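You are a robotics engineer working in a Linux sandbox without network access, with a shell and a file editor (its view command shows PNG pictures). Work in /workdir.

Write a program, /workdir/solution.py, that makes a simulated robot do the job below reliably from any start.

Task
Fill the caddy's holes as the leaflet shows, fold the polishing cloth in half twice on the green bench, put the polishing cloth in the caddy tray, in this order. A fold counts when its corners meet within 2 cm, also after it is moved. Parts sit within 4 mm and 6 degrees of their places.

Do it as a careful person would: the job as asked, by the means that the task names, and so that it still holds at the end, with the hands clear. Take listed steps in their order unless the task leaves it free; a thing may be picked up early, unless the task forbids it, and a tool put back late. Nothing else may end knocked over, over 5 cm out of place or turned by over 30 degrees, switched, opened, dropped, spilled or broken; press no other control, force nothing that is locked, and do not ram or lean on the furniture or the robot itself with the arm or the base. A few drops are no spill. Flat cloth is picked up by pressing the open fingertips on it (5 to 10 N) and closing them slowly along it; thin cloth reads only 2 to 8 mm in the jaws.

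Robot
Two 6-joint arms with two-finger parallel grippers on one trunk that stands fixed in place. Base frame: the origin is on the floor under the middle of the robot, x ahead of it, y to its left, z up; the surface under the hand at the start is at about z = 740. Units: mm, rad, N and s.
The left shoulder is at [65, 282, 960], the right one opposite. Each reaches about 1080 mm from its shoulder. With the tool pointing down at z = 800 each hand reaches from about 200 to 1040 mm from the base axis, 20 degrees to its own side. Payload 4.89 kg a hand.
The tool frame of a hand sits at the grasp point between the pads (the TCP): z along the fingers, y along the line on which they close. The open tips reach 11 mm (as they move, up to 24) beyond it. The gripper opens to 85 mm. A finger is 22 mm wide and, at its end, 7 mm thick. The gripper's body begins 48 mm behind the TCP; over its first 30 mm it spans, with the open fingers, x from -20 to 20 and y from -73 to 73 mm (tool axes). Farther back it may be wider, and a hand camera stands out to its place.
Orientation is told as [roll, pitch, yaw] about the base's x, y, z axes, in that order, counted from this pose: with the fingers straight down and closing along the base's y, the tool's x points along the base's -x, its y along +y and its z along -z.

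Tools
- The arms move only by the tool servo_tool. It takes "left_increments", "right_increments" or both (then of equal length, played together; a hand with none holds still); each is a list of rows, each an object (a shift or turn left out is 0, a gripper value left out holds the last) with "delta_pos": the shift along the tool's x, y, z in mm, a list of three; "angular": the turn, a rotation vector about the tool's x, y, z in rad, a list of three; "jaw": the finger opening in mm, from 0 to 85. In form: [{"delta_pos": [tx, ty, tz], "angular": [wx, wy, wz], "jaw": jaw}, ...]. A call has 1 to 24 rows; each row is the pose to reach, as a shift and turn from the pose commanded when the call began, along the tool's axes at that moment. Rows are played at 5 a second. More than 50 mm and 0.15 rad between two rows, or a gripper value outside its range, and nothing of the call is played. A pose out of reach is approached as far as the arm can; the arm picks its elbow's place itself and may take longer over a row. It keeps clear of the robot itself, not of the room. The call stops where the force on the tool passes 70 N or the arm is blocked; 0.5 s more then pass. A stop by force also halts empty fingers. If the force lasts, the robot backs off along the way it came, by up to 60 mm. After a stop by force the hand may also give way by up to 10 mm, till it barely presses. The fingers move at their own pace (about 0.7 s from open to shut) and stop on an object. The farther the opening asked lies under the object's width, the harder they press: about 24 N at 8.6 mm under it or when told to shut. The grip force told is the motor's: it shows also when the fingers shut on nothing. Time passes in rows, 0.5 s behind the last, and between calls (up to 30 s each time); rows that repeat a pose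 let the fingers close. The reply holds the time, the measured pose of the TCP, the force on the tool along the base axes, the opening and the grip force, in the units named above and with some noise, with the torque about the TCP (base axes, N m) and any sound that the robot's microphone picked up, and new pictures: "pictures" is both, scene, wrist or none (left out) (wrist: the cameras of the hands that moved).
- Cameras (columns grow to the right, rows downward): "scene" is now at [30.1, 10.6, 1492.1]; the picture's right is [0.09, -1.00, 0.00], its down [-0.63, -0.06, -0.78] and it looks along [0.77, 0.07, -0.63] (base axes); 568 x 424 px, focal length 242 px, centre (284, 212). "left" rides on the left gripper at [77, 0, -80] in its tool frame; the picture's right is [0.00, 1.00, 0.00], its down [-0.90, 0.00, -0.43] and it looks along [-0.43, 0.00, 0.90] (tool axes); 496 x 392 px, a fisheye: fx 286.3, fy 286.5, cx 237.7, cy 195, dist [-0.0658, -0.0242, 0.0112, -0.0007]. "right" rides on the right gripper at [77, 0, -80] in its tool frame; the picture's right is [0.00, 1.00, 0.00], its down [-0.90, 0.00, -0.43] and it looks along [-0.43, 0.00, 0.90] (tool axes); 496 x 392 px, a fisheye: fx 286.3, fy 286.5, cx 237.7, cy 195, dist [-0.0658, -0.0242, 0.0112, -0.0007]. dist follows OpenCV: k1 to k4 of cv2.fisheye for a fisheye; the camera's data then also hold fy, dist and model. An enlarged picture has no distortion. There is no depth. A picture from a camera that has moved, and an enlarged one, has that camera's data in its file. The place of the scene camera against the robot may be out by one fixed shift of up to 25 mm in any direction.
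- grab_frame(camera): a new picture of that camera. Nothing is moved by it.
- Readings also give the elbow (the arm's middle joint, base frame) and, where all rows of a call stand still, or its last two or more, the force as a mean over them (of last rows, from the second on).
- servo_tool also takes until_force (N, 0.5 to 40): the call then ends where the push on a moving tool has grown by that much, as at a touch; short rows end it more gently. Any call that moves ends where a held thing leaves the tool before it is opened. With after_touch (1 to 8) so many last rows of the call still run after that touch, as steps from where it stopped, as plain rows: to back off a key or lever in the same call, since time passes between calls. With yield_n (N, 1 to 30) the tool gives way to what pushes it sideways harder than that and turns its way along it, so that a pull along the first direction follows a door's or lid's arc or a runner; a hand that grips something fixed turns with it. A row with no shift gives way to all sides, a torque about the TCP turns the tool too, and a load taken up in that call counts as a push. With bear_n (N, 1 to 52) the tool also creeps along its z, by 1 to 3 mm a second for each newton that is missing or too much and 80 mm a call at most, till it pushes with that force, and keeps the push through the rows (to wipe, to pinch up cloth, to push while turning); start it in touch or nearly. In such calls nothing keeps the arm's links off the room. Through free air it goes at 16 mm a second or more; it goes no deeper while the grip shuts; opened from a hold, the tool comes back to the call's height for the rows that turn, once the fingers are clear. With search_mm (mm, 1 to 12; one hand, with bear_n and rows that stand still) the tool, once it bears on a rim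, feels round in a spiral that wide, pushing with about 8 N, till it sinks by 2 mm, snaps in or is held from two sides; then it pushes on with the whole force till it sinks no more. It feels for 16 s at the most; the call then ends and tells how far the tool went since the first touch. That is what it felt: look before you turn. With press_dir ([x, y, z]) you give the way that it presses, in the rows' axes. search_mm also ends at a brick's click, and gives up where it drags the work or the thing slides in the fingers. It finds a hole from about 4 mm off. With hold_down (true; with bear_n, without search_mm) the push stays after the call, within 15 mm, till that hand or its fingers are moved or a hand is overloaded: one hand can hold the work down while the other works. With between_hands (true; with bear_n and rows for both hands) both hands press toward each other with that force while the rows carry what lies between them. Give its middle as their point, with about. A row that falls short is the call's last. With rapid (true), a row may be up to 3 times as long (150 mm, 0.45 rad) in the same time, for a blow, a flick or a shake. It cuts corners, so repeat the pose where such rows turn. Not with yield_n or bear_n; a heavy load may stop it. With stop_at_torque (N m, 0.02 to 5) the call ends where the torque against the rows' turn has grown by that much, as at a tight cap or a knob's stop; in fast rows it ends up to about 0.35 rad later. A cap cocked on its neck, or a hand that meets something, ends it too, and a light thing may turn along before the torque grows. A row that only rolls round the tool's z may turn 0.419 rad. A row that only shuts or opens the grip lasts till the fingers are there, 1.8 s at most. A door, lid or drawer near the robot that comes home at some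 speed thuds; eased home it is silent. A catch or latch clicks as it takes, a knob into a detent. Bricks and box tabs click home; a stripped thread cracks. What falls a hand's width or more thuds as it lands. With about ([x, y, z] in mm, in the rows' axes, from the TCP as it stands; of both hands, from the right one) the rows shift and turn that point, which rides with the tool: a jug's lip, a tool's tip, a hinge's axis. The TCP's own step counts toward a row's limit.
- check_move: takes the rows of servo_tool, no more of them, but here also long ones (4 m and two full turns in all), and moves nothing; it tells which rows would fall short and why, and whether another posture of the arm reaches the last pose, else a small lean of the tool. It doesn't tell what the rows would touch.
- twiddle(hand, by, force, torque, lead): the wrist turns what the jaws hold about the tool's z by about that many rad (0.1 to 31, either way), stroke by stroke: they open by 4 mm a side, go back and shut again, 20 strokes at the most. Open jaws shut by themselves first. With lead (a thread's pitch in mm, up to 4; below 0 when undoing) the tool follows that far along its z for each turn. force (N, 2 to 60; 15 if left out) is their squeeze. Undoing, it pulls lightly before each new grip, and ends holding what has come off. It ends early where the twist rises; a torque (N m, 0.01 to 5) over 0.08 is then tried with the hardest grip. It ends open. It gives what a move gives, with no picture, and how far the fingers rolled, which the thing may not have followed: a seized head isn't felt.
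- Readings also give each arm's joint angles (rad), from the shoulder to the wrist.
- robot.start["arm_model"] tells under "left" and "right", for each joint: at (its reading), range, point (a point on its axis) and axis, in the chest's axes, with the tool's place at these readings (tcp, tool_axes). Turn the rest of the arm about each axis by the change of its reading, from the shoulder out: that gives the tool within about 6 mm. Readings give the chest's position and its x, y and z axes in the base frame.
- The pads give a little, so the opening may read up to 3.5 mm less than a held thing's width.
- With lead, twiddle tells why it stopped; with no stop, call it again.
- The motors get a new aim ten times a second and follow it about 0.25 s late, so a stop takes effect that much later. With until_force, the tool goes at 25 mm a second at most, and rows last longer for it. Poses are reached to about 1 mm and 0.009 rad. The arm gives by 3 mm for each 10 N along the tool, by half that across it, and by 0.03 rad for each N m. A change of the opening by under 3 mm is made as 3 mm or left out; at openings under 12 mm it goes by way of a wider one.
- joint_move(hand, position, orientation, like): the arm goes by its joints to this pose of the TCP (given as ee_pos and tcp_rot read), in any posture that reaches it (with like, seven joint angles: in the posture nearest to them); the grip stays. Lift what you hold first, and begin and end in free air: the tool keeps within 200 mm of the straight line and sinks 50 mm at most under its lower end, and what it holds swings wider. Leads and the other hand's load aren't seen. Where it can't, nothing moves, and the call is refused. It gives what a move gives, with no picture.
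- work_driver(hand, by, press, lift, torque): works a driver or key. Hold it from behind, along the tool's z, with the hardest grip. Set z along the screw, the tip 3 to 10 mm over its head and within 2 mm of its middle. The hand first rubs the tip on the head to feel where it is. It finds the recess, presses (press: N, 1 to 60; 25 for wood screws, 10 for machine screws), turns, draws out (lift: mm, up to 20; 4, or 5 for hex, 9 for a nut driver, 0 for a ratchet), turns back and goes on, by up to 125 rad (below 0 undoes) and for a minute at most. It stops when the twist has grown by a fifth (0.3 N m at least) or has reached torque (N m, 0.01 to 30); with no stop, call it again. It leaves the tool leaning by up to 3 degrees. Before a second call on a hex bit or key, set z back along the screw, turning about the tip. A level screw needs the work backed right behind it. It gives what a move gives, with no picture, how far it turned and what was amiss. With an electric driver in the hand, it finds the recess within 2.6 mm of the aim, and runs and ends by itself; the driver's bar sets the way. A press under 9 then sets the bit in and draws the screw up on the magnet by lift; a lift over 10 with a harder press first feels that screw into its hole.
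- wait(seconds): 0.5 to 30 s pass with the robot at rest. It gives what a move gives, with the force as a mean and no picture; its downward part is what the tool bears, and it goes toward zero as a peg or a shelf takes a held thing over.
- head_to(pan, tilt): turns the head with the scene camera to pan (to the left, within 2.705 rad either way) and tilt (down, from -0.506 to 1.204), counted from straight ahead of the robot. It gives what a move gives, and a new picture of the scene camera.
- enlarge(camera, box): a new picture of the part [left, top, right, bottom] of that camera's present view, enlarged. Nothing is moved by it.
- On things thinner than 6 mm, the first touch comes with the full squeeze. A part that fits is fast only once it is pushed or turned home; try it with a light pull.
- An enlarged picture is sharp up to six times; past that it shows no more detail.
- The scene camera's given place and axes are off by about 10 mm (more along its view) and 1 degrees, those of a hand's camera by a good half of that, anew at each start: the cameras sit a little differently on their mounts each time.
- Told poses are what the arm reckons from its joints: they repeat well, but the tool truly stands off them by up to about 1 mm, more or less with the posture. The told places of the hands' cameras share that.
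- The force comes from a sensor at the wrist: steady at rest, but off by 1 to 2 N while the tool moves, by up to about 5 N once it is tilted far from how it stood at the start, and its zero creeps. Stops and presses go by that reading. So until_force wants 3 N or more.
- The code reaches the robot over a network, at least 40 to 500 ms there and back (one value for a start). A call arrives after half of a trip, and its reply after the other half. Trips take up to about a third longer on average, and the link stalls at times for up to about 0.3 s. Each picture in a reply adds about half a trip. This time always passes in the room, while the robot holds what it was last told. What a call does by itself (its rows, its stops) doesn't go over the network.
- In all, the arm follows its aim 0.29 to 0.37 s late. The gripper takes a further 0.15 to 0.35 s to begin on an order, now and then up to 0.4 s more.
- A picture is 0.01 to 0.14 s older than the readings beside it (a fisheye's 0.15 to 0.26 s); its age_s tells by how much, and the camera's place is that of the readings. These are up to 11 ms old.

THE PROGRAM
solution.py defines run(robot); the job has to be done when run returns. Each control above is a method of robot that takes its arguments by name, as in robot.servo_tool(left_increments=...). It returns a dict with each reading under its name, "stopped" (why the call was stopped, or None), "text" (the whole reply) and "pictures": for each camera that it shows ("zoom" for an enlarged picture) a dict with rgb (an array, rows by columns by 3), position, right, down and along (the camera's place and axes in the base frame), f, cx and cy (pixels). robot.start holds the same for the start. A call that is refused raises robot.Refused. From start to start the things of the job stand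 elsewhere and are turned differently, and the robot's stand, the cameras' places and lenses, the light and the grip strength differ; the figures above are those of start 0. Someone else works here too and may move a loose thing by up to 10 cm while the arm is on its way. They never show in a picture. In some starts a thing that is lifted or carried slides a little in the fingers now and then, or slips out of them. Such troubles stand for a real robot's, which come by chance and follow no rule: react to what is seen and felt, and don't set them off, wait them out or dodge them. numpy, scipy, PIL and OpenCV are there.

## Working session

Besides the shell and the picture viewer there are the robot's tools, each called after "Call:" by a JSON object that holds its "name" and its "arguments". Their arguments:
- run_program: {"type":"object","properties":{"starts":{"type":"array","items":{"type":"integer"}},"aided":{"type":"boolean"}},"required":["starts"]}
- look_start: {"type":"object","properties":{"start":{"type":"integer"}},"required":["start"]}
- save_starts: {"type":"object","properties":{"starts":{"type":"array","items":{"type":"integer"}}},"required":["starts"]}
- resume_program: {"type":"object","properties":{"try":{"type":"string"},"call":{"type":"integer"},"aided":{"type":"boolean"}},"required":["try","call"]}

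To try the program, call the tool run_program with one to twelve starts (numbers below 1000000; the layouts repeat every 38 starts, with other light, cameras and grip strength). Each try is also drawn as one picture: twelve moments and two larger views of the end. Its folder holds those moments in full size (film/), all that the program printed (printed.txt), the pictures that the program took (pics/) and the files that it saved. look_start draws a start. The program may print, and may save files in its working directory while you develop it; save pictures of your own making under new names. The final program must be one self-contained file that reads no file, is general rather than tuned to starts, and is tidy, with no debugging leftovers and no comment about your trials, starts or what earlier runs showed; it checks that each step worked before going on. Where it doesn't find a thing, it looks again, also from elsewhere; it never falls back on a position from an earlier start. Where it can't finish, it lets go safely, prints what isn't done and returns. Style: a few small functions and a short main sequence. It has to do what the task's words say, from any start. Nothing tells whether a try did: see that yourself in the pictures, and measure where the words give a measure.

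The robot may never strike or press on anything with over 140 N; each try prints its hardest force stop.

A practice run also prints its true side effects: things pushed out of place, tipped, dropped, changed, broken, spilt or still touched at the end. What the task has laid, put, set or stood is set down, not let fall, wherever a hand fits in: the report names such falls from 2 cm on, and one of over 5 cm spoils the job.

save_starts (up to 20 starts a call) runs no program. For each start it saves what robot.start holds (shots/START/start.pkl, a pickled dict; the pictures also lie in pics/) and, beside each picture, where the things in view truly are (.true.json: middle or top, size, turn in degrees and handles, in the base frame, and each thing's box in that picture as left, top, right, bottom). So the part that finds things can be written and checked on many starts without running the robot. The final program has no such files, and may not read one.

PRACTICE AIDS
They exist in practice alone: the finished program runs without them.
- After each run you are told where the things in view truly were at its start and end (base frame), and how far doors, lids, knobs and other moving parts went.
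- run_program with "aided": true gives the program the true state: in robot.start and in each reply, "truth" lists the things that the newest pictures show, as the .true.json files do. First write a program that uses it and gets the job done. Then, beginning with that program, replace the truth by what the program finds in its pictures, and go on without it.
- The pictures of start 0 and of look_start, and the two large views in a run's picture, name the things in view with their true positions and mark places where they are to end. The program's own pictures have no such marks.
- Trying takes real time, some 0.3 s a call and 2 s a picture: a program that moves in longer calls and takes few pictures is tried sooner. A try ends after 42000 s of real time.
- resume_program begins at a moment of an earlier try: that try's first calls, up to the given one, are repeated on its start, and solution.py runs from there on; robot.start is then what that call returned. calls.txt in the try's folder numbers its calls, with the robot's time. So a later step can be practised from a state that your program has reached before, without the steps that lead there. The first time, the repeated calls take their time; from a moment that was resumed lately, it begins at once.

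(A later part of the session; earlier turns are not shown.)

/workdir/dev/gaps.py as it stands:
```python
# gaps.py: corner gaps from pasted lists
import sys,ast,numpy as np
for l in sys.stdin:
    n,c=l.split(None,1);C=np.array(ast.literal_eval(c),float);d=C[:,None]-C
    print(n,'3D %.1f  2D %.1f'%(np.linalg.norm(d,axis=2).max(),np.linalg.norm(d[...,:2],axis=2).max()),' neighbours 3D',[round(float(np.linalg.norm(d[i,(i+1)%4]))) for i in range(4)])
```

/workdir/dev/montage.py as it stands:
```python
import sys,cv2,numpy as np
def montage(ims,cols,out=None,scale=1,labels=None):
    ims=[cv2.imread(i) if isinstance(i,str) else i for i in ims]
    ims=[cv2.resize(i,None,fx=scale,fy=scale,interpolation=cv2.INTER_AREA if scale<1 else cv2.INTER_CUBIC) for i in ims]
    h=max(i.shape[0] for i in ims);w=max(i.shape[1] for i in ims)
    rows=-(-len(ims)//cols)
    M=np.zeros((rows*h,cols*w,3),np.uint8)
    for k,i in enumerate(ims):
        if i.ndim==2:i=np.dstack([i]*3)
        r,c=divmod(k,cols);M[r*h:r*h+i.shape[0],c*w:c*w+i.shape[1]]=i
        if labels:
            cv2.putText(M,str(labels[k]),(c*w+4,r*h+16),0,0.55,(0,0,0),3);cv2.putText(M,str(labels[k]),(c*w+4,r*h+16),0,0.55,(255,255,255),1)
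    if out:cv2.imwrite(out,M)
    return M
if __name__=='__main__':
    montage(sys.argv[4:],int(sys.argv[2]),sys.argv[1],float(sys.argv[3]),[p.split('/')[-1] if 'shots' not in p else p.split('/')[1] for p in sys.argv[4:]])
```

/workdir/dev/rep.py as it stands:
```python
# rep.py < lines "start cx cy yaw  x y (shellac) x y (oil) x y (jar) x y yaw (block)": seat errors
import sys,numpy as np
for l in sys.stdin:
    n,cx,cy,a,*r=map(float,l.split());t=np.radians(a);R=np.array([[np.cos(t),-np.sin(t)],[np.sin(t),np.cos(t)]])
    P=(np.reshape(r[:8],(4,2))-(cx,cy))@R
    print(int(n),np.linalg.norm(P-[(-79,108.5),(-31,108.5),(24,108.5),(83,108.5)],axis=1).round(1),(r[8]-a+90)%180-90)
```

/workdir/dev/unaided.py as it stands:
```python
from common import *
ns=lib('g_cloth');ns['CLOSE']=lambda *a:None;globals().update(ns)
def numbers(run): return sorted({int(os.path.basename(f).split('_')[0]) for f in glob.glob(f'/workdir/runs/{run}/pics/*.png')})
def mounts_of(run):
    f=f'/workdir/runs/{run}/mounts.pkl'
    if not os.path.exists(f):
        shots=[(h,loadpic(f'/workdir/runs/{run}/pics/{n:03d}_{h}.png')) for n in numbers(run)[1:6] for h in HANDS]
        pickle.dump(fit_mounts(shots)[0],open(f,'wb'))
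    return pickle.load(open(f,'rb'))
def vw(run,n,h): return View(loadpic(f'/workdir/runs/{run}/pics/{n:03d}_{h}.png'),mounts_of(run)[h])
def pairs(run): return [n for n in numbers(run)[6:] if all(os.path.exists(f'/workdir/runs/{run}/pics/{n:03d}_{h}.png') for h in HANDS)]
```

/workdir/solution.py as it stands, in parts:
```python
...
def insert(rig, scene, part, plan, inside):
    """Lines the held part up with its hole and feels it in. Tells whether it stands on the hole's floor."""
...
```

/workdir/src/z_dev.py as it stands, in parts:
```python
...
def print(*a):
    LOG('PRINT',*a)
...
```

```bash
cd /workdir; python3 dev/gaps.py <<'E'
173 [[669.0, -232.0, 754.0], [666.0, -231.0, 754.0], [663.0, -229.0, 750.0], [662.0, -241.0, 747.0]]
174 [[756.0, -293.0, 748.0], [763.0, -291.0, 748.0], [765.0, -290.0, 752.0], [764.0, -287.0, 756.0]]
175 [[712.0, -277.0, 747.0], [712.0, -281.0, 748.0], [709.0, -277.0, 757.0], [715.0, -282.0, 756.0]]
176 [[708.0, -300.0, 751.0], [705.0, -298.0, 747.0], [703.0, -301.0, 747.0], [707.0, -301.0, 750.0]]
177 [[774.0, -234.0, 749.0], [773.0, -238.0, 748.0], [774.0, -238.0, 753.0], [771.0, -244.0, 752.0]]
178 [[920.0, -277.0, 747.0], [918.0, -277.0, 754.0], [919.0, -274.0, 749.0], [917.0, -277.0, 748.0]]
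179 [[710.0, -311.0, 749.0], [709.0, -315.0, 749.0], [715.0, -306.0, 756.0], [716.0, -319.0, 756.0]]
180 [[723.0, -122.0, 747.0], [721.0, -122.0, 753.0], [716.0, -124.0, 753.0], [720.0, -129.0, 755.0]]
181 [[671.0, -381.0, 747.0], [670.0, -383.0, 747.0], [670.0, -386.0, 755.0], [679.0, -388.0, 755.0]]
182 [[721.0, -256.0, 747.0], [720.0, -255.0, 753.0], [718.0, -255.0, 753.0], [726.0, -261.0, 754.0]]
E
python3 dev/rep.py <<'E'
173 769 -307 -95 883 -237 879 -285 874 -340 871 -400 85
174 786 -357 -43 804 -224 840 -257 878 -294 922 -336 -43
175 785 -386 -113 916 -355 896 -400 874 -450 853 -504 67
176 776 -319 6 686 -220 733 -214 787 -208 848 -202 6
177 847 -262 3 762 -159 810 -156 863 -153 924 -149 -177
178 811 -349 92 706 -433 704 -384 701 -330 700 -270 -88
179 785 -327 10 688 -234 735 -226 789 -215 849 -206 10
180 749 -250 160 786 -380 740 -363 688 -344 633 -323 -20
181 745 -364 39 615 -330 652 -298 694 -264 742 -227 -141
182 780 -303 -15 733 -178 780 -190 832 -206 889 -221 -15
E
cmp solution.py runs/127_start173/solution.py && echo same
python3 - <<'E'
import sys;sys.path.insert(0,'dev')
from montage import montage
import cv2,glob
ims=[];L=[]
for s in range(173,183):
    f=sorted(glob.glob(f'runs/127_start{s}/pics/*_right.png'),key=lambda f:int(f.split('/')[-1].split('_')[0]))[-2]
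    ims.append(cv2.imread(f)[:300,60:440]);L.append(s)
montage(ims,5,'view/a.png',1,L)
E
```

```text
173 3D 13.4  2D 12.0  neighbours 3D [3, 5, 12, 13]
174 3D 12.8  2D 10.0  neighbours 3D [7, 5, 5, 13]
175 3D 10.7  2D 7.8  neighbours 3D [4, 10, 8, 11]
176 3D 6.5  2D 5.1  neighbours 3D [5, 4, 5, 2]
177 3D 10.9  2D 10.4  neighbours 3D [4, 5, 7, 11]
178 3D 7.3  2D 3.6  neighbours 3D [7, 6, 4, 3]
179 3D 13.0  2D 13.0  neighbours 3D [4, 13, 13, 12]
180 3D 11.0  2D 7.6  neighbours 3D [6, 5, 7, 11]
181 3D 13.3  2D 10.6  neighbours 3D [2, 9, 9, 13]
182 3D 10.0  2D 10.0  neighbours 3D [6, 2, 10, 10]
173 [1.2 1.  1.1 1.4] 0.0
174 [1.8 2.7 0.5 2.2] 0.0
175 [0.7 1.  1.6 1. ] 0.0
176 [0.7 0.9 1.6 0.9] 0.0
177 [1.3 0.8 2.4 0.4] 0.0
178 [1.4 0.4 1.4 0.4] 0.0
179 [0.4 0.8 1.3 1.1] 0.0
180 [1.  1.1 1.4 1.1] 0.0
181 [0.7 1.3 1.5 0.9] 0.0
182 [1.3 1.9 1.8 1.5] 0.0
same
```

View /workdir/view/a.png

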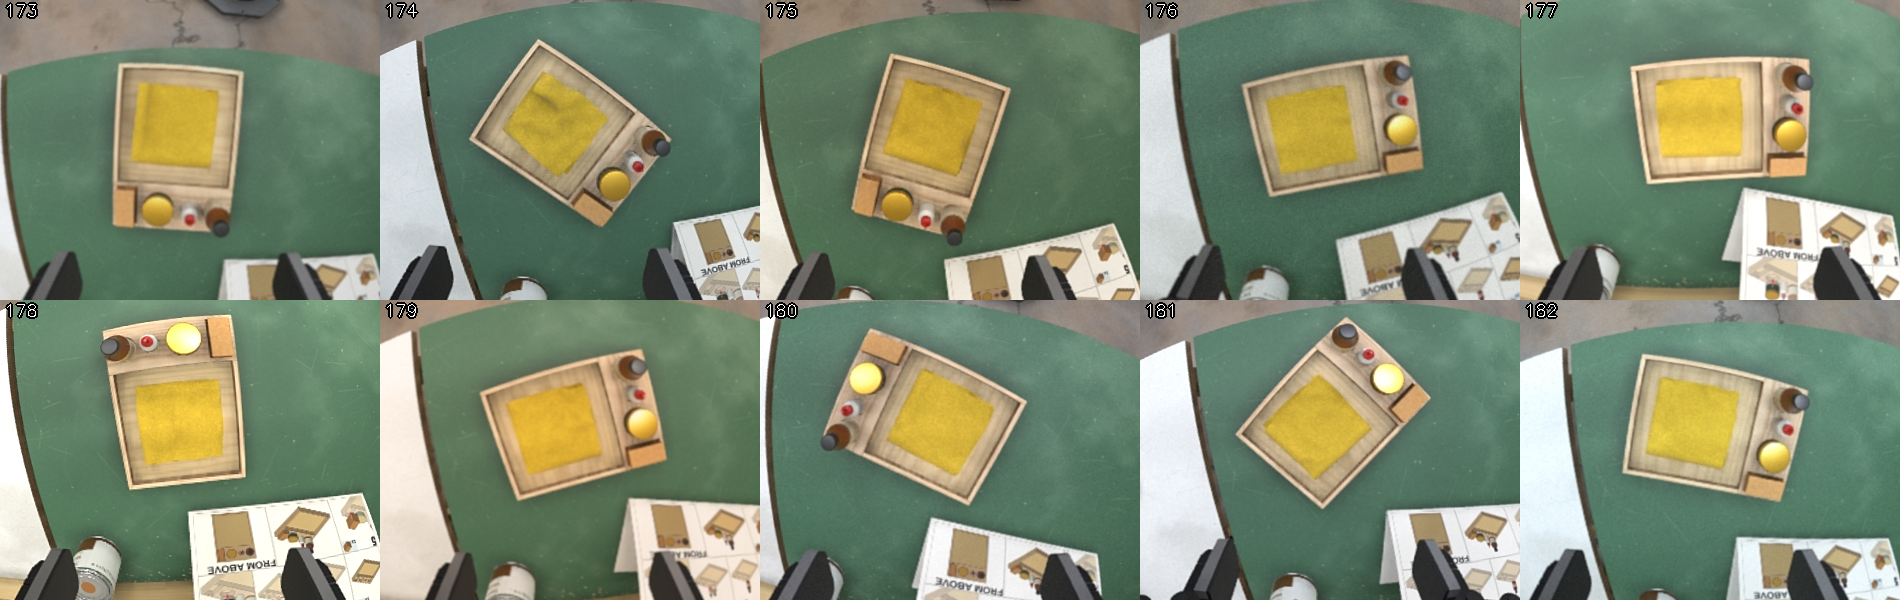

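```bash
cd /workdir; grep -n -i -E "open\(|pickle|truth|debug|TODO|trial|start [0-9]|earlier run|imwrite|\.save\(" solution.py; tail -28 solution.py; cd dev; python3 - <<'E'
from unaided import *
ims=[];L=[]
for run,k in (('127_start179',8),('127_start182',10)):
    P=pairs(run);print(run,P[:14])
    for n in P[:k]:
        ims.append(cv2.imread(f'/workdir/runs/{run}/pics/{n:03d}_left.png')[20:300]);L.append(f'{run[-3:]}/{n}')
montage(ims,6,'/workdir/view/a.png',.62,L)
E
```

```text
    raise Trouble("the cloth does not lie folded in the tray")


# ---------------------------------------------------------------- the job

def check_parts(rig, known):
    scene = survey(rig, known, PARTS)
    for part in PARTS:
        if not is_seated(scene, part):
            raise Trouble(f"the {part.name} has left its hole")


def run(robot):
    rig, known = Rig(robot), {}
    undone = "filling the caddy, folding the cloth and putting it in the tray"
    try:
        calibrate(rig)
        fill_caddy(rig, known)
        undone = "folding the cloth and putting it in the tray"
        pack_cloth(rig, known)
        undone = "filling the caddy"
        check_parts(rig, known)
    except Exception as trouble:
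        print(f"Not done: {undone} ({trouble})")
        with contextlib.suppress(Trouble):
            withdraw(rig)
    with contextlib.suppress(Trouble):
        rig.move(aside(rig))
127_start179 [16, 42, 67, 87, 110, 128, 150, 152, 238, 244, 263, 265, 307, 309]
127_start182 [16, 42, 67, 79, 97, 115, 132, 154, 171, 193, 195, 252, 259, 276]
```

View /workdir/view/a.png

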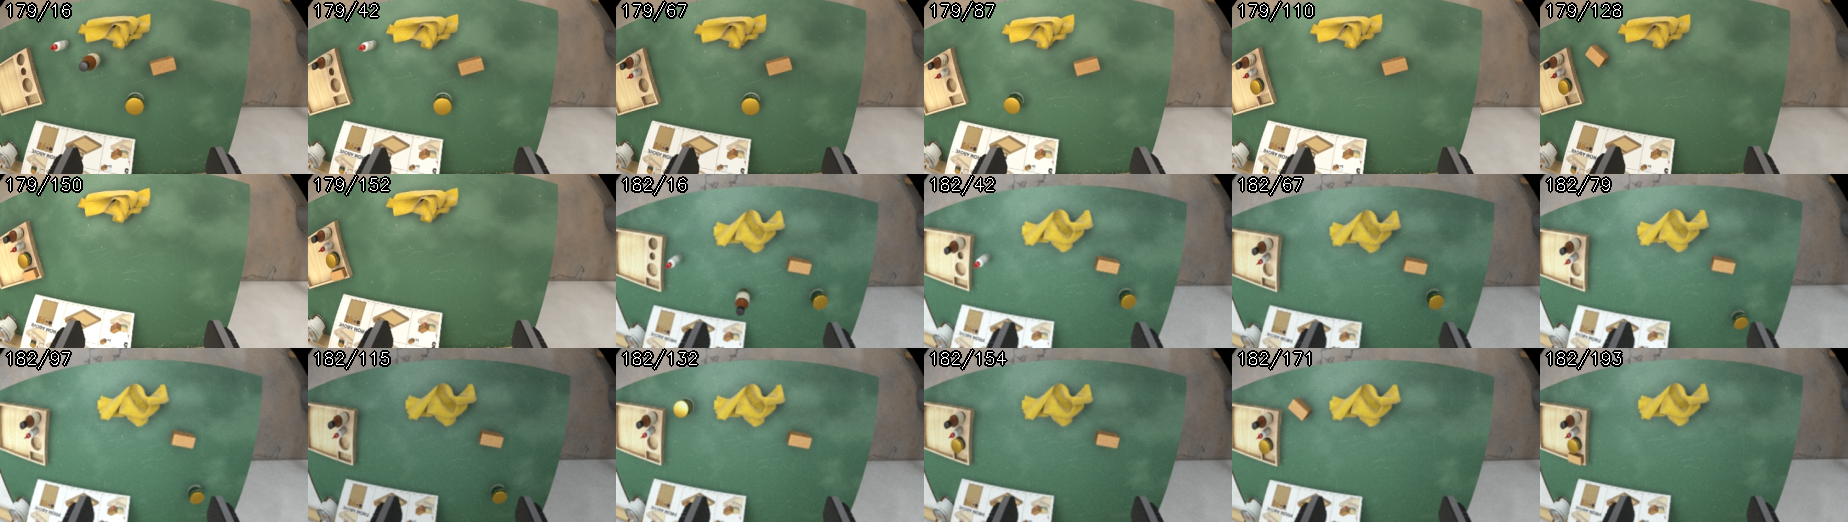

